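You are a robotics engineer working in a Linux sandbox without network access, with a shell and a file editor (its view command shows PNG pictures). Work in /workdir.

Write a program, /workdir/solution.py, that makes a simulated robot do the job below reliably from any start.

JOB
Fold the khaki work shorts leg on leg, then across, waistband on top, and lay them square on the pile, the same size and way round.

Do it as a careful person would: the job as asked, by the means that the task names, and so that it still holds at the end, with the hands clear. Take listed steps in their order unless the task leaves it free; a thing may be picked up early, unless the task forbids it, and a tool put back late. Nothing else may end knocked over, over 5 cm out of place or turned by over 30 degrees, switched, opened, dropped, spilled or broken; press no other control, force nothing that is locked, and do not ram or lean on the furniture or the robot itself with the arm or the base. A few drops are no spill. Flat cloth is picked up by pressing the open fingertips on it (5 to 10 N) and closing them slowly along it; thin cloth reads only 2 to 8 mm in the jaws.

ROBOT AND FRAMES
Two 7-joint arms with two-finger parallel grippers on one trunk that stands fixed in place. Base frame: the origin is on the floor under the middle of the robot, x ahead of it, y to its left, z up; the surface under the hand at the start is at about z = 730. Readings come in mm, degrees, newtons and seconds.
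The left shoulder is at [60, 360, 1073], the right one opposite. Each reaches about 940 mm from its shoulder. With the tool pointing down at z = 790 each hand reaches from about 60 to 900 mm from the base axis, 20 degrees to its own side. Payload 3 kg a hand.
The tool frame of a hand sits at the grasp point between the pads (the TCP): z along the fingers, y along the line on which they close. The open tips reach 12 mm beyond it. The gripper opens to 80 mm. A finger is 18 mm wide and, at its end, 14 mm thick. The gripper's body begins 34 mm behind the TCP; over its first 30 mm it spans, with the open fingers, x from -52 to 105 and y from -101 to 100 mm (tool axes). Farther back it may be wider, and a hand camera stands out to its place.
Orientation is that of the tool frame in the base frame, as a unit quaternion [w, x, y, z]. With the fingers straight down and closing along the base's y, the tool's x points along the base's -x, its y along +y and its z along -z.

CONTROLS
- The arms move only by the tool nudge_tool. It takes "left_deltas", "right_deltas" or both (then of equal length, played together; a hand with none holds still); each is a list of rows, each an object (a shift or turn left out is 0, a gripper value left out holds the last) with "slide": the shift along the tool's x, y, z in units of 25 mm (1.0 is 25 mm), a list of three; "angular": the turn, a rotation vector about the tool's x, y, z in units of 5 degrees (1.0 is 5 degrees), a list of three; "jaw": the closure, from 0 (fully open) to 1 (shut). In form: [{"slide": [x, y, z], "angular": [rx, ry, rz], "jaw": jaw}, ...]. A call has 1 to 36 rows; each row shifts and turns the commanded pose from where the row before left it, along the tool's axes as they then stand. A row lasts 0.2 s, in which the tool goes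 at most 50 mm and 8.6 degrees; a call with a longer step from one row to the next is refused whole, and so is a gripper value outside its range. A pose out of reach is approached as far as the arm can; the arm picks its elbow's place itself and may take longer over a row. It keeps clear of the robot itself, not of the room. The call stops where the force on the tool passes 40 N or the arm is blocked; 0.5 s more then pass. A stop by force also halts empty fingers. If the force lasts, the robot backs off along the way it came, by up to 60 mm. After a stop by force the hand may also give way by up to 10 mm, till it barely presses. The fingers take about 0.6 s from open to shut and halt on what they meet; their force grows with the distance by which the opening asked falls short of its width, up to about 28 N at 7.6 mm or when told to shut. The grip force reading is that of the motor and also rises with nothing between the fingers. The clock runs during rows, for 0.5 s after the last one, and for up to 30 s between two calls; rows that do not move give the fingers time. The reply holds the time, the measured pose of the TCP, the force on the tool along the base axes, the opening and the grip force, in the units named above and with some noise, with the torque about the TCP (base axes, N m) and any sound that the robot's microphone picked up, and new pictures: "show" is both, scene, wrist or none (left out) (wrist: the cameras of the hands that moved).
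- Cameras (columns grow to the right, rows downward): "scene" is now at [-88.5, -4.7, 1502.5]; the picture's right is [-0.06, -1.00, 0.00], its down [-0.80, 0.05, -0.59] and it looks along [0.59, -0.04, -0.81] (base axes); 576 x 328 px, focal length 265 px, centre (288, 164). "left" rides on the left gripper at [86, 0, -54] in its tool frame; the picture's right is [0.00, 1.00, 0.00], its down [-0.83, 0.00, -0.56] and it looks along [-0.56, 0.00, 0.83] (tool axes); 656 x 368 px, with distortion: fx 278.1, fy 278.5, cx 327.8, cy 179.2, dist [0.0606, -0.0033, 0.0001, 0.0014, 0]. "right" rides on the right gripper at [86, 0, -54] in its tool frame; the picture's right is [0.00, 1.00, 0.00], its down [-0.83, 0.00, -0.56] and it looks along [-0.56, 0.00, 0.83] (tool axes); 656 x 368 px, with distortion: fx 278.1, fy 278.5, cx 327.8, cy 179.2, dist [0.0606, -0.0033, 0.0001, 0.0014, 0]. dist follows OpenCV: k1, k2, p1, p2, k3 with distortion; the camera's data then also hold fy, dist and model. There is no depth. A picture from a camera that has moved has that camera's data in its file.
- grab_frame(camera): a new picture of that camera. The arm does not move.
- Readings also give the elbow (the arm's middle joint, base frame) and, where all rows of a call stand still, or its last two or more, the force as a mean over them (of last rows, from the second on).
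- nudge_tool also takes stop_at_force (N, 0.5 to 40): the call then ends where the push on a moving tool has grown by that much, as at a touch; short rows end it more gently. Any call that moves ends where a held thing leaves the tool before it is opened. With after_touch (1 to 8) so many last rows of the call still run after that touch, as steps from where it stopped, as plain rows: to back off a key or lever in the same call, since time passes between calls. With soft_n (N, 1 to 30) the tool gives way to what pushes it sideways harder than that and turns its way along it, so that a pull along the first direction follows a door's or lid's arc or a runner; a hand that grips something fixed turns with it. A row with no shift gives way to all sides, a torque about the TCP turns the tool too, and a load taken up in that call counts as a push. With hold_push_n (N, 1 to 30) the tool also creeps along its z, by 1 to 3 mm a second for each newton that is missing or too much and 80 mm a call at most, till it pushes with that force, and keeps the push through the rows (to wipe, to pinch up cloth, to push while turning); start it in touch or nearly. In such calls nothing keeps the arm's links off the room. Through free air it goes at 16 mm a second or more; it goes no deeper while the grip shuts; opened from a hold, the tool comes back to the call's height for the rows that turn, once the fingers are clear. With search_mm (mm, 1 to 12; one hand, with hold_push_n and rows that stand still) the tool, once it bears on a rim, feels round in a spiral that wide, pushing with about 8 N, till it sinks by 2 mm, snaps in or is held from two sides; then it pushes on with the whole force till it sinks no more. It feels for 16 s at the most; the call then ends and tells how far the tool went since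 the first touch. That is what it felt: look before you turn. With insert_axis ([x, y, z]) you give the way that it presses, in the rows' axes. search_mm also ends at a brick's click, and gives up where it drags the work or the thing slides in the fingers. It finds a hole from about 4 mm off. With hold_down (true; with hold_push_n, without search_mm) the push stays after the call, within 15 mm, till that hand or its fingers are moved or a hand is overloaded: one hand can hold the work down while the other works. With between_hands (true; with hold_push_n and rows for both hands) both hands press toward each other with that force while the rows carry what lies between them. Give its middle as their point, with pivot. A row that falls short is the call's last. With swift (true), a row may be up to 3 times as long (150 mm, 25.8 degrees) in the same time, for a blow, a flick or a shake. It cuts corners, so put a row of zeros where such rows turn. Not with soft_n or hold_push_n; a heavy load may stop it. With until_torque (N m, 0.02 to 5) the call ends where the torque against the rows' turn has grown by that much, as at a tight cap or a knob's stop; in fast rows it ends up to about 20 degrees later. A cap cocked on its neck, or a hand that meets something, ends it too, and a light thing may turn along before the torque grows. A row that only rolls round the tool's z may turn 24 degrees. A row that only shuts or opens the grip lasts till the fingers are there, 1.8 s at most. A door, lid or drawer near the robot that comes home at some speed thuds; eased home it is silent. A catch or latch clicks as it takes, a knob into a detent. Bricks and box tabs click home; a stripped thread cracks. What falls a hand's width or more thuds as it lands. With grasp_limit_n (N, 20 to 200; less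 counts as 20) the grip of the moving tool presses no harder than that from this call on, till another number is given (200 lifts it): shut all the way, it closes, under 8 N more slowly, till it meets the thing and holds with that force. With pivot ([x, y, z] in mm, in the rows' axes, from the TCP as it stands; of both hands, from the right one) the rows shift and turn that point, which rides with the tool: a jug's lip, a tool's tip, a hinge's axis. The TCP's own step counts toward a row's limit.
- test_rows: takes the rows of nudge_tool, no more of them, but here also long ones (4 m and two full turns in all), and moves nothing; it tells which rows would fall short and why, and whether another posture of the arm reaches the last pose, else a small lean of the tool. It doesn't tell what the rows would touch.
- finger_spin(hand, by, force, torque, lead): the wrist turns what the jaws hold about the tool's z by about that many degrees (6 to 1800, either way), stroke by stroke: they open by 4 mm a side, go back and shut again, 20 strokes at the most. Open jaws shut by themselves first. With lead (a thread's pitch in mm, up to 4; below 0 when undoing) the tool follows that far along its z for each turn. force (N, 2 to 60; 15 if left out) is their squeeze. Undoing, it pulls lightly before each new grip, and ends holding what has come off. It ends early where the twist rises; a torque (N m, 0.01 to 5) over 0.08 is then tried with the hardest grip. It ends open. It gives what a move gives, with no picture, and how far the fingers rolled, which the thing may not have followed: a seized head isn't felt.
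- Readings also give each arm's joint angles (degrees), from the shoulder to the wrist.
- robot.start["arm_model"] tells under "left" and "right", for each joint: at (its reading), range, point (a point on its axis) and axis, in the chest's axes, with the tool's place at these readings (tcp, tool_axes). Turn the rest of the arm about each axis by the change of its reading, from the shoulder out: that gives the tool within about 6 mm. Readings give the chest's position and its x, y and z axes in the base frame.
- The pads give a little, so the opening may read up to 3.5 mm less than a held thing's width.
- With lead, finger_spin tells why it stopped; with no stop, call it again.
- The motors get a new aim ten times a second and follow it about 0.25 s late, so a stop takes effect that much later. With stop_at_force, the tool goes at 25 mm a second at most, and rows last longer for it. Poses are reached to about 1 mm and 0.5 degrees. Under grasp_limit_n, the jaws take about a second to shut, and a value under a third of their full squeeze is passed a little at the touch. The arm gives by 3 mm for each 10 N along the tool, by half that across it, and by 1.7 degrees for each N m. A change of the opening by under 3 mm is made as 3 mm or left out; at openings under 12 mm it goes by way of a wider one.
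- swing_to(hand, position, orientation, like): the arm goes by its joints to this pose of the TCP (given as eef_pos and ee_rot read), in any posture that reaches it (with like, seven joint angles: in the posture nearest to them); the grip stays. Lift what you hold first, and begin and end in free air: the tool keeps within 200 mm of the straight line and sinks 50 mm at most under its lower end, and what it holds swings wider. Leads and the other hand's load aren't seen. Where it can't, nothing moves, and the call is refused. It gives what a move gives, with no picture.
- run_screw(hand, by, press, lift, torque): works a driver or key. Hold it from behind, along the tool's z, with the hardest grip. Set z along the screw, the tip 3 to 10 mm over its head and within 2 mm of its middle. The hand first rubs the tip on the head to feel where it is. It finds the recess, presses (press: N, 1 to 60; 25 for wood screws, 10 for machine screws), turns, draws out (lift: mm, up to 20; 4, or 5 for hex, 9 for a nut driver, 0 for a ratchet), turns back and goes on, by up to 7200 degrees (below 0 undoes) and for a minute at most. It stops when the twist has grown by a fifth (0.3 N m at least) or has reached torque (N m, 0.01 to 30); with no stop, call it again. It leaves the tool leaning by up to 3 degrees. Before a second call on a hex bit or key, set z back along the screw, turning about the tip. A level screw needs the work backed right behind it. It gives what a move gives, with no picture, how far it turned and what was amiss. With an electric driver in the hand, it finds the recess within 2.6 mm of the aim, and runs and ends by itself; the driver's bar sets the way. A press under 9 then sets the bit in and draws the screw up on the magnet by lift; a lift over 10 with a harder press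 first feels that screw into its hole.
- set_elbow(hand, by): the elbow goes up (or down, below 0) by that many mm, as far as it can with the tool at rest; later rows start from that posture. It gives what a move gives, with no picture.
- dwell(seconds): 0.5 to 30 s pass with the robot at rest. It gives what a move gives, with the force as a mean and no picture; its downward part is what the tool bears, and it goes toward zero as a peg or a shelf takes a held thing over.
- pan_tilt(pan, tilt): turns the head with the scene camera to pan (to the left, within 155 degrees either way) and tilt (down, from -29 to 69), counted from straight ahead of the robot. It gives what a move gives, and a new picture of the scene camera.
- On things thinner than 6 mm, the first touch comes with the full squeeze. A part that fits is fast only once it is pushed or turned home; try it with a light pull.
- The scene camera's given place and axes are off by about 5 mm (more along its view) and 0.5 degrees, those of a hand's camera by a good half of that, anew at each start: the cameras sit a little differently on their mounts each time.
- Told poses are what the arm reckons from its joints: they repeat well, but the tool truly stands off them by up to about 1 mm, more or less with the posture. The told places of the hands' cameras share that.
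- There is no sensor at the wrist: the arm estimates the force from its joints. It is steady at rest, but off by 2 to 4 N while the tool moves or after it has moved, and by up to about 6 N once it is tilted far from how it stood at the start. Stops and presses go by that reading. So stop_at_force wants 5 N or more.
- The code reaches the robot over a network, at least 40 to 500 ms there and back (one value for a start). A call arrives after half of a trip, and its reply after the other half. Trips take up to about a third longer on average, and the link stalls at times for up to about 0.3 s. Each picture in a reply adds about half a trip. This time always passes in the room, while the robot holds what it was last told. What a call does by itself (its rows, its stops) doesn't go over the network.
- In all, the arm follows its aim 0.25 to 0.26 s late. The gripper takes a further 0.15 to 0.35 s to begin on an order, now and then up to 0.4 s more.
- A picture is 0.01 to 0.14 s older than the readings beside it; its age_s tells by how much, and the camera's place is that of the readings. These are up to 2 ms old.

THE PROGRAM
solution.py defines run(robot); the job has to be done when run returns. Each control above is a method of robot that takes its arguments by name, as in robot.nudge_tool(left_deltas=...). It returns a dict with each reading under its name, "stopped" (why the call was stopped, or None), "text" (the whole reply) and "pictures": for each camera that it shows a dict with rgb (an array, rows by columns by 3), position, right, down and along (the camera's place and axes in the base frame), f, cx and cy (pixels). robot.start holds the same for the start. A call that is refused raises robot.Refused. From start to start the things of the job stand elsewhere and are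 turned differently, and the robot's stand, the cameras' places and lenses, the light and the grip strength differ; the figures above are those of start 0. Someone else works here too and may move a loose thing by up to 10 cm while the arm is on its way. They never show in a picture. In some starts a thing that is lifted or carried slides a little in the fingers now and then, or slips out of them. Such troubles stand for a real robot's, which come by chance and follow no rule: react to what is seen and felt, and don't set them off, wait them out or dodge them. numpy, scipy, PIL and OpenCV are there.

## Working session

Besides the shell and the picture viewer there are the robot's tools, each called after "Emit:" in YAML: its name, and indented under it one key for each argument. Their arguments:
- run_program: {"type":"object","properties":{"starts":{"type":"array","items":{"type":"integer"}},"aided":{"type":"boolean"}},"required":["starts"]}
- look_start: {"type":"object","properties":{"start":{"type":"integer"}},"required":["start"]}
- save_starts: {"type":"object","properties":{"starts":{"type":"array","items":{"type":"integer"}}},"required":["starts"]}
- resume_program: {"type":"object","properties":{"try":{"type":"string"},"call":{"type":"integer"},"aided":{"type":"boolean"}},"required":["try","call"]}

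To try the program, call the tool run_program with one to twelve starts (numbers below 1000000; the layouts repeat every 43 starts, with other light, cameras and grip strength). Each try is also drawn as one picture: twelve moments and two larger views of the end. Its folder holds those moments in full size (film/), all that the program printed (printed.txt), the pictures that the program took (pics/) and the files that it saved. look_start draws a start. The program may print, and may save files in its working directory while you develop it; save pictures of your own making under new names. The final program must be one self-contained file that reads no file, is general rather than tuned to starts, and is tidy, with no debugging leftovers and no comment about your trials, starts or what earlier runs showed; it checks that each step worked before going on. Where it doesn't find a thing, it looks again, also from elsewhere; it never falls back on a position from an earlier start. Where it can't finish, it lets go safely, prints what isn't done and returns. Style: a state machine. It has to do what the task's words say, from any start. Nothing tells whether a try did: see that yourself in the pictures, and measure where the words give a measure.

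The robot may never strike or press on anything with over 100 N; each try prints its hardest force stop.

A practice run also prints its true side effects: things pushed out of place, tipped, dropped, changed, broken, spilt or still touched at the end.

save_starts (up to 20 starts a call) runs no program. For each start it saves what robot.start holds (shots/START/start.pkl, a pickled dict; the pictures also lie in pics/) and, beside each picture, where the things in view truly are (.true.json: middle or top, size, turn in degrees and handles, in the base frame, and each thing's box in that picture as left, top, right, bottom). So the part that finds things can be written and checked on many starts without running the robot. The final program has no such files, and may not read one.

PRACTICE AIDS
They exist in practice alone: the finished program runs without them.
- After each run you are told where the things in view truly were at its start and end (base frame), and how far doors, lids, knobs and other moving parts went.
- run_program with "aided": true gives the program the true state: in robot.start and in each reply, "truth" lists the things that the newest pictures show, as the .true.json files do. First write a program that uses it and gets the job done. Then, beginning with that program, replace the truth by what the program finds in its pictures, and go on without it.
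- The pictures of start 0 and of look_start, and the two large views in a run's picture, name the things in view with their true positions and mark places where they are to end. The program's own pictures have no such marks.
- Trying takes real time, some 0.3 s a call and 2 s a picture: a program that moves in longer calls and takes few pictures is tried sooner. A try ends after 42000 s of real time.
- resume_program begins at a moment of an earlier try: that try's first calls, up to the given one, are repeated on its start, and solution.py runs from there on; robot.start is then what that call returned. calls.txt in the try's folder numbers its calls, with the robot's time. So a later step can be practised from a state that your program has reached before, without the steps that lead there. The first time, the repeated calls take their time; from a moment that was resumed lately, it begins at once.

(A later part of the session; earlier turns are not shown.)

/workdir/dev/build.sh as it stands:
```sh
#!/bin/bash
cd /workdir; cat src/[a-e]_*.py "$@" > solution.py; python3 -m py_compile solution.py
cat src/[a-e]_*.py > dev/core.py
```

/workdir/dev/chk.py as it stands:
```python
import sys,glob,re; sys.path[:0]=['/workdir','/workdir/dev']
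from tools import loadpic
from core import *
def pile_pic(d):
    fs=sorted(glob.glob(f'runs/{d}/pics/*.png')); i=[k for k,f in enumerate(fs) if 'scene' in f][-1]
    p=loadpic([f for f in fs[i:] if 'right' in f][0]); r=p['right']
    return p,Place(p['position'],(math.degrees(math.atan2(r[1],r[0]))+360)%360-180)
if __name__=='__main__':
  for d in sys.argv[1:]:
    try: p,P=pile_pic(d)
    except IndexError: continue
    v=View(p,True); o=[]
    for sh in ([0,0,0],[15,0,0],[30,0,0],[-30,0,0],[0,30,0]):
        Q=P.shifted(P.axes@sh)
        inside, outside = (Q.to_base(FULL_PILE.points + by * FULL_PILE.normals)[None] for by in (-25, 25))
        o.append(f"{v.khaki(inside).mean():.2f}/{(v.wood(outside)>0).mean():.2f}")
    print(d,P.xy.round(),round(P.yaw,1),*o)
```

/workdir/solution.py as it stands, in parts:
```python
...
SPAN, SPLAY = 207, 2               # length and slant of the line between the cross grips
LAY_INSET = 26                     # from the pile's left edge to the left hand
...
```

```bash
cd /workdir; cat src/d_plan.py src/e_job.py; cat dev/hook.py
```

```text
# ---------------------------------------------------------------- plans

HEAD_PAN = -18
PARKED = {"left": (np.array([560.0, 400.0, 1080.0]), fingers_down()),
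          "right": (np.array([560.0, -400.0, 1080.0]), fingers_down())}

CORNER_ANGLE = 40                  # heading of the hand across the hem's corner
CORNER_BITE = 50                   # opening of the jaws at a corner
WAIST_INSET = 32                   # from the waistband's top edge to the grip
WAIST_GATHER, HEM_GATHER = 24, 12  # how far the closing jaws draw the shorts to the left
SIDE_SEAM = 491                    # from the hem's corner to the waistband's

CROSS_FOLD = 266                   # from the waistband's top edge to the cross grips
SPAN, SPLAY = 207, 2               # length and slant of the line between the cross grips
LAY_INSET = 26                     # from the pile's left edge to the left hand
BOTH_LEGS = 4.5                    # least opening of jaws that hold both legs
END_TILTS = (18, 6, 0)             # forward tilts of the hands at the pile's near edge
PUSH_ANGLE = 28                    # greatest slant of a push on the pile's side


def waist_grip(shorts):
    """The left hand takes the left end of the waistband from the side."""
    return shorts.at(-WAIST_INSET, WAIST, TABLE_Z + 22), fingers_down(shorts.yaw, 15)


def hem_grip(shorts):
    """The right hand takes the left leg's outer corner across its tip, leaning as its reach needs."""
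    position = shorts.at(-LENGTH + 8, HEM - 9, TABLE_Z + 20)
    for lean in (-6, 0, 6, 12, 17, 21):
        axes = fingers_down(shorts.yaw + CORNER_ANGLE, lean)
        if within_reach("right", position, axes):
            break
    return (position, axes), lean


def can_take_hem(shorts):
    return within_reach("right", *hem_grip(shorts)[0])


class LegFold:
    """The arcs on which the two held corners go over onto the right half of the shorts."""

    def __init__(self, waist, hem, hem_lean):
        """waist and hem are the shorts' place as judged at either of the two right corners."""
        self.waist, self.hem, self.hem_lean = waist, hem, hem_lean
        side = waist.at(0, -WAIST) - hem.at(-LENGTH, -HEM)
        self.yaw = math.degrees(math.atan2(side[1], side[0]) - math.atan2(HEM - WAIST, LENGTH))
        for self.end_lean in np.arange(min(hem_lean, 0), -30, -4):
            if all(within_reach("right", *self._hem_pose(t)) for t in (0.75, 0.85, 0.92, 1)):
                break
        for self.end_roll in range(0, 21, 4):
            if all(within_reach("left", *self._waist_pose(t)) for t in (0.85, 0.92, 1)):
                break

    @staticmethod
    def _progress(phase):
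        """How far over and how far up the corners are, and the height of the arcs' base line."""
        return ((1 - math.cos(math.pi * phase)) / 2, math.sin(math.pi * phase),
                TABLE_Z + 18 + 12 * phase)

    def _waist_pose(self, phase):
        over, rise, height = self._progress(phase)
        position = self.waist.at(-WAIST_INSET + 4 * over + 3 * rise,
                                 (WAIST - 24) - (2 * WAIST - 48) * over,
                                 height + 110 * rise + 0.4 * self.end_roll * over)
        return position, (turn("z", self.yaw) @ turn("x", -self.end_roll * over)
                          @ fingers_down(0, 15 + 6 * over))

    def _hem_pose(self, phase):
        over, rise, height = self._progress(phase)
        position = self.hem.at(-LENGTH + 8 - 3 * rise,
                               (HEM - 22) - (2 * HEM - 41) * over, height + 170 * rise)
        return position, turn("z", self.yaw) @ turn("x", 20 * over) @ fingers_down(
            CORNER_ANGLE * (1 - 2 * over), self.hem_lean + (self.end_lean - self.hem_lean) * over)

    def poses(self, phase):
        return {"left": self._waist_pose(phase), "right": self._hem_pose(phase)}

    def arc(self, start, end):
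        return [self.poses(t) for t in np.linspace(start, end, round(12 * abs(end - start)) + 1)[1:]]

    def corrected(self, hem):
        """The same fold for the right hem corner as it is seen.

        The right waist corner is hidden. It lies a waistband's width from where the left hand
        started, and a side seam's length from the hem corner.
        """
        x, y, _ = self.waist.to_own(hem.at(-LENGTH, -HEM))
        ahead = x + math.sqrt(SIDE_SEAM ** 2 - (y + WAIST) ** 2)
        return LegFold(Place(self.waist.at(ahead, 0), self.waist.yaw), hem, self.hem_lean)


def drag_needed(at_waist, at_hem, wall):
    """The shift of the open shorts that lets the left hand get to their right waist corner.

    For reach they go to the left as far as the right hand can follow, and only then toward the
    table's edge. For room at the wall they go toward the edge.
    """
    shift = np.zeros(3)
    while shift[0] > -45:
        landing = at_waist.shifted(shift + [25, WAIST_GATHER, 0])
        fold = LegFold(landing, landing, 0)
        cramped, stretched = front_of(fold.poses(1)["left"]) > wall - 15, fold.end_roll > 0
        can_follow = can_take_hem(at_hem.shifted(shift + [0, 5, 0]))
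        if stretched and can_follow and not cramped:
            shift[1] += 5
        elif cramped or stretched and shift[0] > -25:
            shift[0] -= 5
        else:
            break
    return shift


def cross_grips(shorts, height):
    """Both hands astride the line of the cross fold, near its two ends."""
    left = shorts.at(-CROSS_FOLD, FOLD_EDGE - 28, TABLE_Z + height)
    axes = turn("z", shorts.yaw - SPLAY)
    return {"left": (left, axes @ fingers_down(-90, 15)),
            "right": (left - SPAN * axes[:, 1], axes @ fingers_down(90))}


def laying_path(pile, skew, end_tilt):
    """The hands' way from over the pile down to its near edge.

    The shorts hang askew at first, the right hand higher, so that they touch down with their far
    left corner while the left hand stays well short of it; they come level as they are laid.
    """
    end = pile.at(PILE_NEAR + 30, PILE_LEFT - LAY_INSET, TABLE_Z + PILE_HEIGHT + 42)
    touch = 250 * math.cos(math.radians(skew)) + 28 * math.sin(math.radians(skew)) - 42
    stations = [(touch + 35, touch + 29), *((h, h + 24) for h in np.linspace(touch, 40, 5)),
                (10, 24), (0, 0)]
    path = []
    for height, ahead in stations:
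        askew = skew * min(1, height / (0.85 * touch))
        axes = turn("z", pile.yaw - SPLAY + askew) @ turn("x", -askew)
        left = end + ahead * axes[:, 0] + height * UP
        tilted = axes @ turn("y", -np.interp(height, (0, 150), (end_tilt, 30)))
        path.append({"left": (left, tilted @ fingers_down(-90, 35)),
                     "right": (left - (SPAN + 3) * axes[:, 1], tilted @ fingers_down(90))})
    return path


def laying_skew(pile, wall):
    """The least skew with which the laying path is within reach and clear of the wall, or None."""
    for skew in (15, 20, 25, 30):
        if all(within_reach("left", *poses["left"]) and max(map(front_of, poses.values())) < wall - 15
               for poses in laying_path(pile, skew, END_TILTS[0])):
            return skew
    return None


def pile_shift_needed(pile, wall):
    """The shortest shift, to the left and nearer, after which the shorts can be laid on the pile."""
    way = turn("z", pile.yaw + PUSH_ANGLE)[:, 1]
    for distance in range(10, 300, 10):
        shift = distance * way - [min(distance, 20), 0, 0]
        if laying_skew(pile.shifted(shift), wall):
            return shift + 10 * way
    raise Trouble("the pile is too far away")


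def push_plan(pile, wanted):
    """Where the right hand meets the pile's left side, and as much of the shift as a push there gives."""
    forward, left, _ = wanted @ pile.axes
    slant = np.clip(math.degrees(math.atan2(forward, -left)), -PUSH_ANGLE, PUSH_ANGLE)
    direction = -turn("z", pile.yaw + slant)[:, 1]
    reach = PILE_LEFT + 22
    touch = pile.at(np.clip(-reach * math.tan(math.radians(slant)), -80, 80), reach, TABLE_Z + 20)
    return (touch, fingers_down(pile.yaw + 90, -30)), direction * max(0.0, wanted @ direction)


def view_of_pile(pile):
    """The right hand's pose that puts its camera straight over the pile."""
    axes = fingers_down(pile.yaw + 90, -25)
    return pile.at(0, 0, TABLE_Z + 470) - axes @ [86, 0, -54], axes


# ---------------------------------------------------------------- the job

class Job:
    """The state machine. Each state does one step, checks it and returns the next state."""

    MAX_TROUBLES = 5
    MAX_MOVES = 4

    def __init__(self, robot):
        self.robot = robot
        self.arms = Arms(robot)
        self.shorts = self.at_waist = self.at_hem = self.fold = None
        self.pile = self.pile_by_head = self.skew = None
        self.drawn = np.zeros(3)
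        self.slides = self.draws = self.pushes = 0
        self.way_here = []
        self.laid = False
        self.undone = ["folding the legs", "laying the shorts on the pile"]

    def run(self):
        state, troubles = self.survey, 0
        while state:
            try:
                state = state()
            except (Trouble, self.robot.Refused) as trouble:
                print(f"{state.__name__}: {trouble}")
                troubles += 1
                self.let_go()
                state = self.survey if troubles < self.MAX_TROUBLES else self.finish

    def let_go(self):
        """Set down what the hands hold where they took it, open them and lift them clear."""
        arms, way_here, self.way_here = self.arms, self.way_here, []
        with contextlib.suppress(self.robot.Refused):
            if way_here:
                arms.retrace(way_here)
        with contextlib.suppress(Trouble, self.robot.Refused):
            arms.set_jaws(HANDS, [60, 60])
            arms.move({hand: moved(arms.pose(hand), [-15, 0, max(0, 900 - arms.pose(hand)[0][2])])
                       for hand in HANDS}, slack=math.inf)

    def overviews(self):
        """Views of the table from one place after another."""
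        for pan in (HEAD_PAN, 0, -35):
            yield self.arms.head_view(pan)
        for hand, y in (("left", 100), ("right", -450)):
            self.arms.travel({**PARKED, hand: (np.array([480.0, y, 1180.0]), fingers_down(0, -20))})
            yield self.arms.view(hand)

    def survey(self):
        """Find the wall, the pile and the shorts, and go on from how the shorts lie."""
        arms = self.arms
        arms.travel(PARKED)
        if self.laid:
            return self.return_pile
        arms.wall = find_wall(arms.view("right")) or find_wall(arms.view("left"))
        pile = spread = halved = None
        for view in self.overviews():
            arms.wall = arms.wall or find_wall(view)
            pile = pile or locate([view], PILE, Place((550, -520), 0), 300, 50, share=0.7)
            spread = spread or locate([view], OPEN_SHORTS, Place((800, 50), 0), 300, 40, share=0.8)
            if not spread and not halved:
                halved = locate([view], HALVED_SHORTS, Place((800, 50), 0), 300, 40, share=0.8)
            if arms.wall and pile and (spread or halved):
                self.pile, self.shorts = pile, spread or halved
                return self.take_corners if spread else self.bring_pile
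        print("survey: the wall, the pile or the flat shorts were not found")
        return self.return_pile

    def corner_seen(self, hand, outline, guess):
        place = locate([self.arms.view(hand)], outline, guess, 60, 10, share=0.25)
        if not place:
            raise Trouble(f"the {hand} hand does not see its corner of the shorts")
        return place

    def check_grips(self, thickness=1.0):
        for hand in HANDS:
            if not self.arms.holds_cloth(hand, thickness):
                raise Trouble(f"the {hand} hand does not hold the cloth")

    def take_corners(self):
        """Pinch the left leg's hem corner and then the waistband's left end."""
        arms, shorts = self.arms, self.shorts
        waist, (hem, _) = waist_grip(shorts), hem_grip(shorts)
        over_waist = moved(waist, shorts.axes @ [-20, 0, 100])
        arms.move({"left": moved(over_waist, 50 * UP), "right": (np.array([390.0, -50.0, 930.0]), hem[1])},
                  {"left": over_waist, "right": moved(hem, shorts.axes @ [13, -15, 100])},
                  step=40, slack=math.inf)
        self.at_hem = self.corner_seen("right", LEFT_HEM, shorts)
        if not can_take_hem(self.at_hem):
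            return self.bring_shorts
        hem, _ = hem_grip(self.at_hem)
        arms.pinch({"right": hem}, CORNER_BITE, push=7, rows=3)
        arms.move({"right": hem})
        self.at_waist = self.corner_seen("left", LEFT_WAIST, shorts)
        waist = waist_grip(self.at_waist)
        arms.pinch({"left": waist}, CORNER_BITE, push=7, rows=3)
        arms.move({"left": moved(waist, 6 * UP), "right": moved(hem, 8 * UP)}, step=2)
        self.check_grips()
        return self.draw_shorts

    def bring_shorts(self):
        """Slide the shorts to the right, for the right hand to reach their left hem corner."""
        shorts = self.shorts
        self.slides += 1
        if self.slides > self.MAX_MOVES:
            print("bring_shorts: the shorts do not come within reach")
            return self.return_pile
        gap = next((y for y in range(0, 60, 5) if can_take_hem(self.at_hem.shifted([0, -y]))), 60)
        presses = {"left": (shorts.at(-90, -120, TABLE_Z + 22), fingers_down(shorts.yaw, 10)),
                   "right": (shorts.at(-400, -220, TABLE_Z + 22), fingers_down(shorts.yaw))}
        self.arms.travel({hand: moved(pose, 150 * UP) for hand, pose in presses.items()})
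        self.arms.slide(presses, np.array([0, -gap - 40, 0]), sink=1)
        return self.survey

    def draw_shorts(self):
        """Slide the shorts by the held corners till the left hand can reach across them."""
        shift = drag_needed(self.at_waist, self.at_hem, self.arms.wall)
        at_waist, at_hem = self.at_waist.shifted(shift), self.at_hem.shifted(shift)
        hem, lean = hem_grip(at_hem)
        if shift.any():
            self.arms.move({"left": moved(waist_grip(at_waist), 6 * UP), "right": moved(hem, 8 * UP)},
                           step=12, slack=25)
            self.check_grips()
        left = self.shorts.axes[:, 1]
        self.fold = LegFold(at_waist.shifted(WAIST_GATHER * left), at_hem.shifted(HEM_GATHER * left), lean)
        return self.fold_over

    def fold_over(self):
        """Carry the corners most of the way over and look for the other hem corner."""
        fold = self.fold
        self.way_here = [fold.poses(0), *fold.arc(0, 1)]
        self.arms.move(*fold.arc(0, 2 / 3))
        self.check_grips()
        self.fold = fold.corrected(self.corner_seen("right", RIGHT_HEM, fold.hem))
        return self.land_corners

    def land_corners(self):
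        """Set the corners down on their mates and let them go."""
        arms, fold = self.arms, self.fold
        arms.move(*fold.arc(2 / 3, 1), slack=20)
        self.way_here = []
        arms.set_jaws(HANDS, [40])
        arms.set_jaws(["right"], [80])
        end, axes = fold.poses(1), turn("z", fold.yaw)
        arms.move({"left": moved(end["left"], axes @ [0, 0, 50]),
                   "right": moved(end["right"], axes @ [-10, -15, 50])}, slack=40)
        arms.travel({"left": moved(end["left"], [-120, 60, 180]),
                     "right": (np.array([450.0, -200.0, 930.0]), end["right"][1])})
        self.shorts = Place(fold.waist.xy, fold.yaw)
        return self.bring_pile

    def look_at_pile(self):
        """Measure the pile from above, from one place after another till it is found."""
        outline, share = (FULL_PILE, 0.4) if self.laid else (PILE, 0.6)
        for offset in ([0, 0, 0], [0, -60, 40], [-50, 40, 40]):
            self.arms.travel({**PARKED, "right": moved(view_of_pile(self.pile), offset)})
            pile = locate([self.arms.view("right")], outline, self.pile, 110, 20, share)
            if pile:
                self.pile = pile
                return
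        raise Trouble("the pile was not found")

    def follow_pile(self, shift):
        """Keep count of how far the pile is from its place after it was given this shift."""
        expected = self.pile = self.pile.shifted(shift)
        self.drawn += shift
        self.look_at_pile()
        self.drawn[:2] += self.pile.xy - expected.xy

    def pile_seen_by_head(self):
        return locate([self.arms.head_view(HEAD_PAN)], PILE, self.pile, 130, 20, share=0.6)

    def bring_pile(self):
        """Measure the pile and see whether the shorts can be laid on it where it is."""
        self.look_at_pile()
        if not laying_skew(self.pile, self.arms.wall):
            return self.draw_pile
        self.pile_by_head = self.pile_seen_by_head()
        return self.take_across

    def draw_pile(self):
        """Slide the pile nearer under the fingertips."""
        arms, pile = self.arms, self.pile
        self.draws += 1
        if self.draws > self.MAX_MOVES:
            print("draw_pile: the pile does not come within reach")
            return self.return_pile
        shift = pile_shift_needed(pile, arms.wall)
        press = pile.at(-5, 5, TABLE_Z + PILE_HEIGHT + 19), fingers_down(pile.yaw + 90)
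        arms.slide({"right": press}, 1.1 * shift, sink=4)
        self.follow_pile(shift)
        return self.bring_pile

    def take_across(self):
        """Check the first fold, pinch all layers along the cross fold and lift them."""
        arms, shorts = self.arms, self.shorts
        arms.travel({"left": (shorts.at(-CROSS_FOLD, 0, 1050), fingers_down(shorts.yaw - 90)),
                     "right": (shorts.at(-CROSS_FOLD, -270, 1050), fingers_down(shorts.yaw + 90))})
        shorts = locate([arms.view(hand) for hand in HANDS], HALVED_SHORTS, shorts, 110, 15, share=0.6)
        if not shorts:
            raise Trouble("the legs do not lie on each other")
        self.undone = ["laying the shorts on the pile"]
        arms.move(cross_grips(shorts, 120), step=40)
        arms.pinch(cross_grips(shorts, 30), 80, push=10, rows=12)
        arms.move(cross_grips(shorts, 55), step=4)
        self.check_grips(BOTH_LEGS)
        self.way_here = [cross_grips(shorts, 55), cross_grips(shorts, 320)]
        arms.move(cross_grips(shorts, 320), step=25)
        self.check_grips()
        return self.carry_to_pile

    def carry_to_pile(self):
        """See whether the pile is still in its place, and carry the hanging shorts over it."""
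        arms = self.arms
        before, now = self.pile_by_head, self.pile_seen_by_head()
        if before and now and np.linalg.norm(now.xy - before.xy) > 15:
            self.pile = Place(self.pile.xy + now.xy - before.xy, self.pile.yaw + now.yaw - before.yaw)
        self.skew = laying_skew(self.pile, arms.wall)
        if not self.skew:
            raise Trouble("the pile has been moved out of reach")
        arms.move(laying_path(self.pile, self.skew, END_TILTS[0])[0], step=25)
        self.check_grips()
        return self.lay_on_pile

    def lay_on_pile(self):
        """Lay the shorts down and let go; where the wrists run out of room they tilt less."""
        arms = self.arms
        self.way_here, self.laid = [], True
        for end_tilt in END_TILTS:
            path = laying_path(self.pile, self.skew, end_tilt)
            with contextlib.suppress(CutShort):
                arms.move(*path[min(arms.nearest(path) + 1, len(path) - 1):], step=20)
                break
        arms.set_jaws(HANDS, [40, 40])
        arms.move({hand: moved(pose, 20 * UP - 60 * pose[1][:, 2]) for hand, pose in path[-1].items()},
                  slack=math.inf)
        for hand in reversed(HANDS):
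            away = self.pile.axes @ [60, 80 if hand == "left" else -20, 170]
            arms.move({hand: moved(path[-1][hand], away)}, opening=80, slack=math.inf)
        return self.check_laying

    def check_laying(self):
        """See from above whether the shorts cover the pile and keep within its edges."""
        self.arms.travel({**PARKED, "right": view_of_pile(self.pile)})
        neat = lies_square(self.arms.view("right"), self.pile)
        self.undone = [] if neat else ["squaring the shorts with the pile's edges"]
        return self.return_pile

    def return_pile(self):
        """Push a pile that was drawn nearer back to its place, by the side of its lowest garment."""
        arms = self.arms
        if np.linalg.norm(self.drawn) < 25 or self.pushes >= self.MAX_MOVES:
            return self.finish
        touch, way = push_plan(self.pile, -self.drawn)
        distance = np.linalg.norm(way)
        if distance < 12:
            return self.finish
        self.pushes += 1
        start, back = (moved(touch, way * share) for share in (-30 / distance, 1 - 30 / distance))
        arms.travel({**PARKED, "right": moved(start, 130 * UP)})
        arms.move({"right": start})
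        arms.move({"right": moved(touch, way)}, step=8)
        arms.move({"right": back}, {"right": moved(back, 130 * UP)})
        self.follow_pile(way)
        return self.return_pile

    def finish(self):
        """Take the hands clear and tell what is left undone."""
        with contextlib.suppress(Trouble, self.robot.Refused):
            self.arms.travel(PARKED)
        if np.linalg.norm(self.drawn) > 45:
            self.undone.append("putting the pile back in its place")
        print("Not done: " + "; ".join(self.undone) if self.undone else "Done.")


def run(robot):
    Job(robot).run()


# ---- dev hook
import os, functools
def variant(name):
    for i in range(1000):
        try: os.mkdir(f'/tmp/var_{name}_{i}'); print('variant',i); return i
        except FileExistsError: pass
TR={}
def _r(v): return tuple(int(round(x)) for x in v)
def _keep(r):
    for t in r.get('truth') or []:
        for k in ('khaki','grey'):
            if k in t['name']: TR[k]=t
def _garment(k):
    hl,hr,wr,wl=np.array(k['own_corners']); d=wr-hr
    S=Place(wr,math.degrees(math.atan2(d[1],d[0])-math.atan2(HEM-WAIST,LENGTH))); S=Place(S.at(0,WAIST),S.yaw)
    return S,f"yaw {S.yaw:.1f} at {_r(S.xy)} wl-wr {_r(S.to_own(wl)-S.to_own(wr))} hl-hr {_r(S.to_own(hl)-S.to_own(hr))} neck {_r(S.to_own(np.array(k['neck'])))} top {k['top_z']:.0f}"
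def _onpile():
    k,g=TR['khaki'],TR['grey']; P=Place(g['centre'],g['yaw']+90); f=lambda p:_r(P.to_own(np.array(p)))
    C=[f(p) for p in k['corners']]; O=[f(p) for p in k['own_corners']]; N=f(k['neck']); A=np.array(C+O+[N])
    return f"a {A[:,0].min()}..{A[:,0].max()} n {A[:,1].min()}..{A[:,1].max()} size {np.ptp(A[:,1])}x{np.ptp(A[:,0])} top {k['top_z']:.0f} C {C} hl,hr,wr,wl {O} neck {N}"
class Spy:
    def __init__(s,r): s._r=r; s.start=r.start; s.Refused=r.Refused
    def __getattr__(s,n):
        def f(**k):
            r=getattr(s._r,n)(**k); _keep(r)
            if n=='swing_to': print('   SWING',r['clock'],k['hand'],_r(r[k['hand']+'_joint angles']))
            x=[l[:230] for l in r['text'].splitlines() if any(w in l for w in ('short','stop','reach','clear','sound','blocked')) and 'shorts' not in l and 'held thing left' not in l and 'so far' not in l]
            if n=='nudge_tool' and abs(r['right_force'][2])>16: print('   F',r['clock'],r['right_force'],r['right_eef_pos'])
            if x: print('   !',r.get('clock'),x)
            return r
        return f
_run=run
def run(robot):
    try: _run(Spy(robot))
    except Exception as e:
        import traceback; print('EXC',repr(e),[(f.name,f.lineno) for f in traceback.extract_tb(e.__traceback__)][3:])
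_locate=locate
def locate(views,outline,*a,**k):
    p=_locate(views,outline,*a,**k); name=[n for n,v in globals().items() if v is outline][0]
    if p is None: print('  ',name,'NONE'); return p
    sh=(np.abs([rim_offsets(v,outline,p,10) for v in views])<=views[0].blur).any(0).mean(); e=''
    c={'LEFT_HEM':(0,-LENGTH,HEM),'RIGHT_HEM':(1,-LENGTH,-HEM),'RIGHT_WAIST':(2,0,-WAIST),'LEFT_WAIST':(3,0,WAIST)}.get(name)
    if c and 'khaki' in TR: e=f" err {_r(p.at(*c[1:])[:2]-TR['khaki']['own_corners'][c[0]][:2])} moved {_r(p.at(*c[1:])[:2]-a[0].at(*c[1:])[:2])}"
    if 'PILE' in name and 'grey' in TR: e=f" err {_r(p.xy-TR['grey']['centre'][:2])} {p.yaw-TR['grey']['yaw']-90:.1f}"
    if name=='HALVED_SHORTS' and 'khaki' in TR: e=' TRUE '+_garment(TR['khaki'])[1]
    if name!='OPEN_SHORTS' and not (name in('LEFT_HEM','LEFT_WAIST','PILE') and e and np.abs(eval(e.split('err ')[1].split(')')[0]+')')).max()<(8 if views[0].blur<10 else 35)): print('  ',name,_r(p.xy),f'{p.yaw:.1f} sh {sh:.2f}{e}')
    return p
def _wrap(name):
    f=getattr(Job,name)
    @functools.wraps(f)
    def g(self):
        n=f(self); r=self.arms.readings
        if name in ('take_corners','take_across'): print(name,r['clock'],'w',r['left_width'],r['right_width'],'f',r['left_finger_force'],r['right_finger_force'])
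        if name=='check_laying': print('   q',_r(r['right_joint angles']))
        if name=='check_laying' and 'grey' in TR: print('RESULT',r['clock'],_onpile())
        return n
    setattr(Job,name,g)
for _n in ('take_corners','fold_over','take_across','check_laying'): _wrap(_n)
_drag=drag_needed
def drag_needed(*a):
    d=_drag(*a); print('   drag',d[:2]); return d
_lay=Job.lay_on_pile
def lay_on_pile(self):
    print('   wall',self.arms.wall,'pile',self.pile.xy.round(1),round(self.pile.yaw,1),'skew',self.skew,'drawn',_r(self.drawn[:2]))
    return _lay(self)
Job.lay_on_pile=lay_on_pile
_pinch=Arms.pinch
def pinch(self,poses,*a,**k):
    _pinch(self,poses,*a,**k); r=self.readings
    if len(poses)==2: print('   shut',r['left_width'],r['right_width'],'f',r['left_finger_force'],r['right_finger_force'])
Arms.pinch=pinch
```

```bash
cd /workdir; cat dev/base.py | head -40; ls dev; ls -d */ | head -30; ls -d tries/* 2>/dev/null | tail -8; ls /tmp | grep var_splay
```

```text
import sys,re; sys.path[:0]=['/workdir','/workdir/dev']
from chk import pile_pic
out={}
for d in sys.argv[1:]:
    L=[l.split() for l in open(f'runs/{d}/calls.txt')]
    i=max(k for k in range(len(L)-1) if L[k][3]=='grab_frame' and L[k+1][3]=='grab_frame')-1
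    p,P=pile_pic(d); out[float(L[i][1])]=(tuple(float(v) for v in P.xy.round(1)),round(P.yaw,1)); print('#',d,'call',L[i][0])
print('PILES=',out)
base.py
build.sh
chk.py
core.py
crop.py
cross2.py
cross_only.py
e1.py
e10.py
e11.py
e2.py
e3.py
e3b.py
e4.py
e5.py
e6.py
e7.py
e8.py
e9.py
env1.py
fold_only.py
force_slide.py
grip1.py
grip2.py
hook.py
kin.py
last.sh
lay2.py
lay_only.py
layouts.py
lib.py
mk.sh
mont.py
ontop.py
path2.py
peek.py
pile_of.py
pileavg.py
piles.py
plan.py
plan2.py
plan3.py
score.py
skew.py
slip1.py
solution_v064.py
stats.py
top.py
tv.py
v1.py
__pycache__/
dev/
pics/
runs/
shots/
src/
src_old1/
src_old2/
start0/
```

```bash
cd /workdir; cat dev/piles.py; tail -30 solution.py; ls runs | tail -20
```

```text
# 064_start25 call 38
# 058_start55 call 30
# 064_start23 call 39
# 058_start50 call 30
# 064_start22 call 30
PILES= {67.1: ((620.2, -393.4), -16.9), 57.1: ((480.1, -549.8), -11.7), 72.8: ((563.3, -522.4), -7.0), 53.5: ((564.1, -534.0), -3.4), 65.6: ((597.3, -515.5), 5.5)}
_lay=Job.lay_on_pile
def lay_on_pile(self):
    print('   wall',self.arms.wall,'pile',self.pile.xy.round(1),round(self.pile.yaw,1),'skew',self.skew,'drawn',_r(self.drawn[:2]))
    return _lay(self)
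Job.lay_on_pile=lay_on_pile
_pinch=Arms.pinch
def pinch(self,poses,*a,**k):
    _pinch(self,poses,*a,**k); r=self.readings
    if len(poses)==2: print('   shut',r['left_width'],r['right_width'],'f',r['left_finger_force'],r['right_finger_force'])
Arms.pinch=pinch
def cross_run(self):
    key=min(PILES,key=lambda t:abs(t-self.robot.start['clock']))
    i=variant(NAME+str(key)); v=VARIANTS[i%len(VARIANTS)]; print(v); globals().update(v)
    self.pile=Place(*PILES[key]); arms=self.arms; arms.wall=WALLS.get(key,900)
    p,R=arms.pose('left'); yaw=math.degrees(math.atan2(-R[1,0],-R[0,0]))+90
    self.shorts=Place(p+turn('z',yaw)@[CROSS_FOLD,0,0],yaw)
    self.pile_seen_by_head=lambda:None
    _ls=laying_skew
    globals()['laying_skew']=lambda *a:_ls(*a) or 30
    s=self.take_across
    while s!=self.return_pile: s=s()
Job.run=cross_run
# 064_start25 call 38
# 058_start55 call 30
# 064_start23 call 39
# 058_start50 call 30
# 064_start22 call 30
PILES= {67.1: ((620.2, -393.4), -16.9), 57.1: ((480.1, -549.8), -11.7), 72.8: ((563.3, -522.4), -7.0), 53.5: ((564.1, -534.0), -3.4), 65.6: ((597.3, -515.5), 5.5)}
NAME='splay1'; WALLS={}
VARIANTS=[dict(SPLAY=2,LAY_INSET=31),dict(SPLAY=3.5,LAY_INSET=29)]
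057_start0
058_start0
058_start17
058_start44
058_start47
058_start50
058_start55
059_start0
060_start0
061_start0
062_start0
063_start16
063_start5
063_start9
064_start20
064_start21
064_start22
064_start23
064_start24
064_start25
```

```bash
cd /workdir; cat > dev/v1.py <<'E'
NAME='splay1'; WALLS={57.1:850,72.8:850,53.5:850}
VARIANTS=[dict(SPLAY=3.5,LAY_INSET=29),dict(SPLAY=2,LAY_INSET=31)]
E
dev/build.sh dev/hook.py dev/cross2.py dev/piles.py dev/v1.py; tail -3 solution.py; grep -h "RESULT\|wall" runs/058_start55/printed.txt runs/058_start50/printed.txt
```

```text
PILES= {67.1: ((620.2, -393.4), -16.9), 57.1: ((480.1, -549.8), -11.7), 72.8: ((563.3, -522.4), -7.0), 53.5: ((564.1, -534.0), -3.4), 65.6: ((597.3, -515.5), 5.5)}
NAME='splay1'; WALLS={57.1:850,72.8:850,53.5:850}
VARIANTS=[dict(SPLAY=3.5,LAY_INSET=29),dict(SPLAY=2,LAY_INSET=31)]
   wall 846.0 pile [ 481.7 -548.1] -11.7 skew 25 drawn (0, 0)
RESULT 101.0 a -135..132 n -132..156 size 288x267 top 797 C [(-135, -114, 781), (67, -132, 771), (130, 156, 777), (-118, 153, 773)] hl,hr,wr,wl [(29, -101, 763), (57, -124, 763), (132, -35, 768), (124, -32, 785)] neck (130, 156, 777)
   wall 850.0 pile [ 564.5 -535.1] -3.6 skew 25 drawn (0, 0)
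RESULT 95.9 a -125..125 n -164..165 size 329x250 top 799 C [(-125, -132, 770), (78, -164, 773), (117, 165, 774), (-121, 147, 794)] hl,hr,wr,wl [(62, -146, 762), (78, -164, 773), (125, -15, 764), (122, -29, 778)] neck (117, 160, 783)
```

Emit:
resume_program:
  try: "064_start25"
  call: 38
  aided: true

```text
start 25: the program ran to its end; ended at 109 s after 19 calls; force stops 0; side effects: shorts pile was pushed out of place; picture: runs/065_start25/film.png
truly, at the start (base frame, mm): khaki work shorts middle [583.0, 120.0, 733.0], its own corners (two of the hem, then the upper outer ends) [[329.0, 424.0, 737.0], [362.0, -209.0, 736.0], [835.0, -65.0, 737.0], [813.0, 327.0, 741.0]], the middle of its top edge [825.0, 133.0, 732.0], 100% lying open; folded grey shorts middle [651.0, -471.0, 754.0], turned -107.0 degrees; folded blue shorts middle [653.0, -459.0, 738.0], turned -109.0 degrees
truly, at the end (base frame, mm): khaki work shorts middle [603.0, -377.0, 771.0], its own corners (two of the hem, then the upper outer ends) [[575.0, -548.0, 745.0], [611.0, -573.0, 757.0], [742.0, -469.0, 767.0], [736.0, -467.0, 782.0]], the middle of its top edge [795.0, -287.0, 776.0], 33% lying open; folded grey shorts middle [622.0, -394.0, 754.0], turned -107.0 degrees; folded blue shorts middle [624.0, -382.0, 738.0], turned -109.0 degrees
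variant 0
{'SPLAY': 3.5, 'LAY_INSET': 29}
   HALVED_SHORTS (814, 164) 5.7 sh 0.97 TRUE yaw 5.4 at (817, 164) wl-wr (0, 2, 17) hl-hr (13, 2, 12) neck (0, -8, 742) top 756
   shut 10.1 9.0 f 21.7 22.6
take_across 87.1 w 9.8 8.7 f 22.2 24.5
   wall 900 pile [ 620.2 -393.4] -16.9 skew 30 drawn (0, 0)
   q (21, 10, -13, 99, -21, 82, -60)
RESULT 108.9 a -153..137 n -174..153 size 327x290 top 800 C [(-153, -139, 773), (42, -174, 757), (134, 153, 776), (-121, 151, 791)] hl,hr,wr,wl [(0, -161, 745), (42, -174, 757), (137, -37, 767), (130, -36, 782)] neck (134, 153, 776)
```

Emit:
resume_program:
  try: "058_start55"
  call: 30
  aided: true

```text
start 55: the program ran to its end; ended at 105 s after 19 calls; force stops 0; side effects: none; picture: runs/066_start55/film.png
truly, at the start (base frame, mm): khaki work shorts middle [533.0, 20.0, 733.0], its own corners (two of the hem, then the upper outer ends) [[279.0, 324.0, 737.0], [312.0, -309.0, 736.0], [785.0, -165.0, 737.0], [763.0, 227.0, 741.0]], the middle of its top edge [775.0, 33.0, 732.0], 100% lying open
truly, at the end (base frame, mm): khaki work shorts middle [464.0, -530.0, 773.0], its own corners (two of the hem, then the upper outer ends) [[471.0, -655.0, 764.0], [477.0, -707.0, 761.0], [608.0, -607.0, 766.0], [603.0, -609.0, 781.0]], the middle of its top edge [642.0, -421.0, 776.0], 31% lying open; folded grey shorts middle [480.0, -546.0, 754.0], turned -101.0 degrees; folded blue shorts middle [478.0, -537.0, 738.0], turned -104.0 degrees
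variant 0
{'SPLAY': 3.5, 'LAY_INSET': 29}
   HALVED_SHORTS (769, 93) 7.0 sh 0.95 TRUE yaw 7.3 at (767, 99) wl-wr (0, 0, 20) hl-hr (6, 13, 14) neck (2, -11, 742) top 761
   shut 7.8 10.4 f 25.1 23.0
take_across 81.3 w 7.7 9.2 f 25.2 22.5
   wall 850 pile [ 480.1 -549.8] -11.7 skew 25 drawn (0, 0)
   q (-49, -23, 37, 134, -13, 64, -87)
RESULT 104.8 a -134..137 n -159..154 size 313x271 top 802 C [(-134, -128, 776), (28, -159, 761), (135, 154, 776), (-117, 146, 795)] hl,hr,wr,wl [(12, -109, 764), (28, -159, 761), (137, -35, 766), (133, -38, 781)] neck (135, 154, 776)
```

Emit:
resume_program:
  try: "058_start50"
  call: 30
  aided: true

```text
start 50: the program ran to its end; ended at 99 s after 19 calls; force stops 0; side effects: none; picture: runs/067_start50/film.png
truly, at the start (base frame, mm): khaki work shorts middle [533.0, 20.0, 733.0], its own corners (two of the hem, then the upper outer ends) [[279.0, 324.0, 737.0], [312.0, -309.0, 736.0], [785.0, -165.0, 737.0], [763.0, 227.0, 741.0]], the middle of its top edge [775.0, 33.0, 732.0], 100% lying open; folded grey shorts middle [563.0, -534.0, 754.0], turned -94.0 degrees; folded blue shorts middle [554.0, -530.0, 738.0], turned -96.0 degrees
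truly, at the end (base frame, mm): khaki work shorts middle [540.0, -523.0, 772.0], its own corners (two of the hem, then the upper outer ends) [[556.0, -641.0, 763.0], [574.0, -672.0, 763.0], [693.0, -580.0, 765.0], [684.0, -581.0, 780.0]], the middle of its top edge [704.0, -396.0, 781.0], 31% lying open; folded grey shorts middle [563.0, -534.0, 754.0], turned -94.0 degrees; folded blue shorts middle [554.0, -530.0, 738.0], turned -96.0 degrees
variant 0
{'SPLAY': 3.5, 'LAY_INSET': 29}
   HALVED_SHORTS (769, 81) 6.6 sh 0.98 TRUE yaw 7.1 at (764, 86) wl-wr (-5, 0, 17) hl-hr (6, 3, 10) neck (1, -13, 749) top 758
   shut 8.8 10.0 f 22.4 24.2
take_across 73.6 w 7.8 8.3 f 25.4 23.7
   wall 850 pile [ 564.1 -534. ] -3.4 skew 30 drawn (0, 0)
   q (-75, -18, 64, 123, -9, 62, -94)
RESULT 99.1 a -136..133 n -143..149 size 292x269 top 802 C [(-136, -143, 762), (40, -143, 782), (131, 149, 771), (-114, 145, 789)] hl,hr,wr,wl [(0, -107, 763), (21, -137, 763), (133, -37, 765), (124, -38, 780)] neck (131, 147, 781)
```

```bash
cd /workdir; ls runs | tail -5; ls /tmp | grep var_splay; tail -3 solution.py; grep -H "RESULT" runs/05[0-9]_*/printed.txt runs/06[0-9]_*/printed.txt | sed 's/ C \[.*//' 
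```

```text
064_start24
064_start25
065_start25
066_start55
067_start50
var_splay153.5_0
var_splay157.1_0
var_splay167.1_0
PILES= {67.1: ((620.2, -393.4), -16.9), 57.1: ((480.1, -549.8), -11.7), 72.8: ((563.3, -522.4), -7.0), 53.5: ((564.1, -534.0), -3.4), 65.6: ((597.3, -515.5), 5.5)}
NAME='splay1'; WALLS={57.1:850,72.8:850,53.5:850}
VARIANTS=[dict(SPLAY=3.5,LAY_INSET=29),dict(SPLAY=2,LAY_INSET=31)]
runs/058_start0/printed.txt:RESULT 103.8 a -128..136 n -142..157 size 299x264 top 802
runs/058_start17/printed.txt:RESULT 119.5 a -126..140 n -142..162 size 304x266 top 795
runs/058_start44/printed.txt:RESULT 106.9 a -139..141 n -147..165 size 312x280 top 798
runs/058_start47/printed.txt:RESULT 111.5 a -132..124 n -159..167 size 326x256 top 809
runs/058_start50/printed.txt:RESULT 95.9 a -125..125 n -164..165 size 329x250 top 799
runs/058_start55/printed.txt:RESULT 101.0 a -135..132 n -132..156 size 288x267 top 797
runs/061_start0/printed.txt:RESULT 100.8 a -129..133 n -144..156 size 300x262 top 803
runs/062_start0/printed.txt:RESULT 100.9 a -130..131 n -144..156 size 300x261 top 804
runs/063_start16/printed.txt:RESULT 122.9 a -134..137 n -155..161 size 316x271 top 800
runs/063_start5/printed.txt:RESULT 100.0 a -134..139 n -149..166 size 315x273 top 803
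runs/063_start9/printed.txt:RESULT 127.0 a -143..142 n -160..149 size 309x285 top 795
runs/065_start25/printed.txt:RESULT 108.9 a -153..137 n -174..153 size 327x290 top 800
runs/066_start55/printed.txt:RESULT 104.8 a -134..137 n -159..154 size 313x271 top 802
runs/067_start50/printed.txt:RESULT 99.1 a -136..133 n -143..149 size 292x269 top 802
```

Emit:
resume_program:
  try: "064_start25"
  call: 38
  aided: true

```text
start 25: the program ran to its end; ended at 107 s after 19 calls; force stops 0; side effects: shorts pile was pushed out of place; picture: runs/068_start25/film.png
truly, at the start (base frame, mm): khaki work shorts middle [583.0, 120.0, 733.0], its own corners (two of the hem, then the upper outer ends) [[329.0, 424.0, 737.0], [362.0, -209.0, 736.0], [835.0, -65.0, 737.0], [813.0, 327.0, 741.0]], the middle of its top edge [825.0, 133.0, 732.0], 100% lying open; folded grey shorts middle [651.0, -471.0, 754.0], turned -107.0 degrees; folded blue shorts middle [653.0, -459.0, 738.0], turned -109.0 degrees
truly, at the end (base frame, mm): khaki work shorts middle [614.0, -373.0, 772.0], its own corners (two of the hem, then the upper outer ends) [[606.0, -533.0, 763.0], [662.0, -552.0, 755.0], [746.0, -463.0, 767.0], [739.0, -462.0, 781.0]], the middle of its top edge [793.0, -279.0, 776.0], 31% lying open; folded grey shorts middle [622.0, -394.0, 754.0], turned -107.0 degrees; folded blue shorts middle [624.0, -382.0, 738.0], turned -109.0 degrees
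variant 1
{'SPLAY': 2, 'LAY_INSET': 31}
   HALVED_SHORTS (814, 164) 5.7 sh 0.97 TRUE yaw 5.4 at (817, 164) wl-wr (0, 2, 17) hl-hr (13, 2, 12) neck (0, -8, 742) top 756
   shut 10.4 13.4 f 20.8 20.6
take_across 86.5 w 7.6 8.1 f 20.3 18.7
   wall 900 pile [ 620.2 -393.4] -16.9 skew 25 drawn (0, 0)
   q (13, 10, -4, 100, -22, 82, -59)
RESULT 107.3 a -123..139 n -139..160 size 299x262 top 802 C [(-123, -136, 772), (84, -139, 755), (130, 160, 776), (-123, 149, 795)] hl,hr,wr,wl [(25, -138, 763), (84, -139, 755), (139, -30, 767), (132, -31, 781)] neck (130, 160, 776)
```

Emit:
resume_program:
  try: "058_start55"
  call: 30
  aided: true

```text
start 55: the program ran to its end; ended at 103 s after 19 calls; force stops 0; side effects: none; picture: runs/069_start55/film.png
truly, at the start (base frame, mm): khaki work shorts middle [533.0, 20.0, 733.0], its own corners (two of the hem, then the upper outer ends) [[279.0, 324.0, 737.0], [312.0, -309.0, 736.0], [785.0, -165.0, 737.0], [763.0, 227.0, 741.0]], the middle of its top edge [775.0, 33.0, 732.0], 100% lying open
truly, at the end (base frame, mm): khaki work shorts middle [464.0, -532.0, 773.0], its own corners (two of the hem, then the upper outer ends) [[444.0, -676.0, 764.0], [493.0, -724.0, 762.0], [609.0, -609.0, 766.0], [599.0, -613.0, 783.0]], the middle of its top edge [641.0, -426.0, 778.0], 31% lying open; folded grey shorts middle [480.0, -546.0, 754.0], turned -101.0 degrees; folded blue shorts middle [478.0, -537.0, 738.0], turned -104.0 degrees
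variant 1
{'SPLAY': 2, 'LAY_INSET': 31}
   HALVED_SHORTS (769, 94) 7.0 sh 0.95 TRUE yaw 7.3 at (767, 99) wl-wr (0, 0, 20) hl-hr (6, 13, 14) neck (2, -11, 742) top 761
   shut 8.5 9.9 f 22.7 20.3
take_across 78.9 w 7.9 9.0 f 24.0 22.8
   wall 850 pile [ 480.1 -549.8] -11.7 skew 25 drawn (0, 0)
   q (-48, -23, 36, 134, -13, 64, -87)
RESULT 102.2 a -131..139 n -172..149 size 321x270 top 804 C [(-131, -130, 768), (47, -172, 762), (135, 149, 778), (-119, 149, 789)] hl,hr,wr,wl [(-11, -134, 764), (47, -172, 762), (139, -37, 766), (130, -43, 783)] neck (135, 149, 778)
```

Emit:
resume_program:
  try: "058_start50"
  call: 30
  aided: true

```text
start 50: the program ran to its end; ended at 97 s after 19 calls; force stops 0; side effects: none; picture: runs/070_start50/film.png
truly, at the start (base frame, mm): khaki work shorts middle [533.0, 20.0, 733.0], its own corners (two of the hem, then the upper outer ends) [[279.0, 324.0, 737.0], [312.0, -309.0, 736.0], [785.0, -165.0, 737.0], [763.0, 227.0, 741.0]], the middle of its top edge [775.0, 33.0, 732.0], 100% lying open; folded grey shorts middle [563.0, -534.0, 754.0], turned -94.0 degrees; folded blue shorts middle [554.0, -530.0, 738.0], turned -96.0 degrees
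truly, at the end (base frame, mm): khaki work shorts middle [546.0, -525.0, 771.0], its own corners (two of the hem, then the upper outer ends) [[587.0, -693.0, 761.0], [611.0, -703.0, 765.0], [701.0, -580.0, 766.0], [688.0, -586.0, 780.0]], the middle of its top edge [710.0, -402.0, 785.0], 32% lying open; folded grey shorts middle [563.0, -534.0, 754.0], turned -94.0 degrees; folded blue shorts middle [554.0, -530.0, 738.0], turned -96.0 degrees
variant 1
{'SPLAY': 2, 'LAY_INSET': 31}
   HALVED_SHORTS (769, 82) 6.6 sh 0.98 TRUE yaw 7.1 at (764, 86) wl-wr (-5, 0, 17) hl-hr (6, 3, 10) neck (1, -13, 749) top 758
   shut 7.0 9.8 f 23.6 25.5
take_across 73.4 w 6.8 8.5 f 22.9 22.9
   wall 850 pile [ 564.1 -534. ] -3.4 skew 30 drawn (0, 0)
   q (-69, -14, 60, 123, -14, 63, -90)
RESULT 96.6 a -125..141 n -165..146 size 311x266 top 798 C [(-125, -150, 767), (60, -165, 765), (138, 146, 775), (-122, 136, 788)] hl,hr,wr,wl [(35, -157, 761), (60, -165, 765), (141, -36, 766), (128, -43, 780)] neck (137, 142, 785)
```

Emit:
resume_program:
  try: "064_start23"
  call: 39
  aided: true

```text
start 23: the program ran to its end; ended at 113 s after 19 calls; force stops 0; side effects: none; picture: runs/071_start23/film.png
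truly, at the start (base frame, mm): khaki work shorts middle [533.0, 20.0, 733.0], its own corners (two of the hem, then the upper outer ends) [[279.0, 324.0, 737.0], [312.0, -309.0, 736.0], [785.0, -165.0, 737.0], [763.0, 227.0, 741.0]], the middle of its top edge [775.0, 33.0, 732.0], 100% lying open; folded grey shorts middle [576.0, -533.0, 754.0], turned -96.0 degrees; folded blue shorts middle [569.0, -526.0, 738.0], turned -99.0 degrees
truly, at the end (base frame, mm): khaki work shorts middle [539.0, -503.0, 771.0], its own corners (two of the hem, then the upper outer ends) [[538.0, -676.0, 755.0], [569.0, -697.0, 755.0], [702.0, -560.0, 767.0], [691.0, -569.0, 780.0]], the middle of its top edge [713.0, -374.0, 776.0], 33% lying open; folded grey shorts middle [569.0, -523.0, 754.0], turned -97.0 degrees; folded blue shorts middle [563.0, -516.0, 738.0], turned -99.0 degrees
variant 0
{'SPLAY': 3.5, 'LAY_INSET': 29}
   HALVED_SHORTS (763, 89) 7.2 sh 0.99 TRUE yaw 7.1 at (764, 88) wl-wr (2, 5, 15) hl-hr (7, 18, 12) neck (5, -9, 738) top 759
   shut 8.0 10.4 f 16.3 21.2
take_across 91.5 w 7.8 9.3 f 15.9 18.0
   wall 850 pile [ 563.3 -522.4] -7.0 skew 30 drawn (0, 0)
   q (-96, -50, 75, 120, 26, 69, -116)
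RESULT 112.5 a -156..137 n -173..165 size 338x293 top 802 C [(-156, -134, 767), (21, -173, 755), (125, 165, 776), (-125, 151, 792)] hl,hr,wr,wl [(-12, -156, 755), (21, -173, 755), (137, -21, 767), (127, -31, 780)] neck (125, 165, 776)
```

Emit:
resume_program:
  try: "064_start22"
  call: 30
  aided: true

```text
start 22: the program ran to its end; ended at 109 s after 19 calls; force stops 0; side effects: none; picture: runs/072_start22/film.png
truly, at the start (base frame, mm): khaki work shorts middle [583.0, 20.0, 733.0], its own corners (two of the hem, then the upper outer ends) [[329.0, 324.0, 737.0], [362.0, -309.0, 736.0], [835.0, -165.0, 737.0], [813.0, 227.0, 741.0]], the middle of its top edge [825.0, 33.0, 732.0], 100% lying open; folded grey shorts middle [601.0, -516.0, 754.0], turned -85.0 degrees; folded blue shorts middle [594.0, -515.0, 738.0], turned -87.0 degrees
truly, at the end (base frame, mm): khaki work shorts middle [573.0, -511.0, 771.0], its own corners (two of the hem, then the upper outer ends) [[615.0, -672.0, 745.0], [646.0, -690.0, 744.0], [738.0, -539.0, 767.0], [732.0, -537.0, 783.0]], the middle of its top edge [715.0, -351.0, 776.0], 32% lying open; folded grey shorts middle [601.0, -516.0, 754.0], turned -85.0 degrees; folded blue shorts middle [594.0, -515.0, 738.0], turned -87.0 degrees
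variant 0
{'SPLAY': 3.5, 'LAY_INSET': 29}
   HALVED_SHORTS (811, 159) 7.0 sh 0.97 TRUE yaw 6.9 at (812, 156) wl-wr (1, 8, 17) hl-hr (6, 9, 16) neck (3, -6, 742) top 757
   shut 9.9 8.9 f 27.0 25.3
take_across 86.4 w 9.3 8.6 f 25.4 24.6
   wall 900 pile [ 597.3 -515.5] 5.5 skew 20 drawn (0, 0)
   q (-15, -5, 11, 121, -27, 62, -87)
RESULT 108.9 a -154..134 n -177..154 size 331x288 top 803 C [(-128, 146, 791), (-154, -143, 769), (30, -177, 744), (128, 154, 776)] hl,hr,wr,wl [(0, -157, 745), (30, -177, 744), (134, -35, 767), (129, -32, 783)] neck (128, 154, 776)
```

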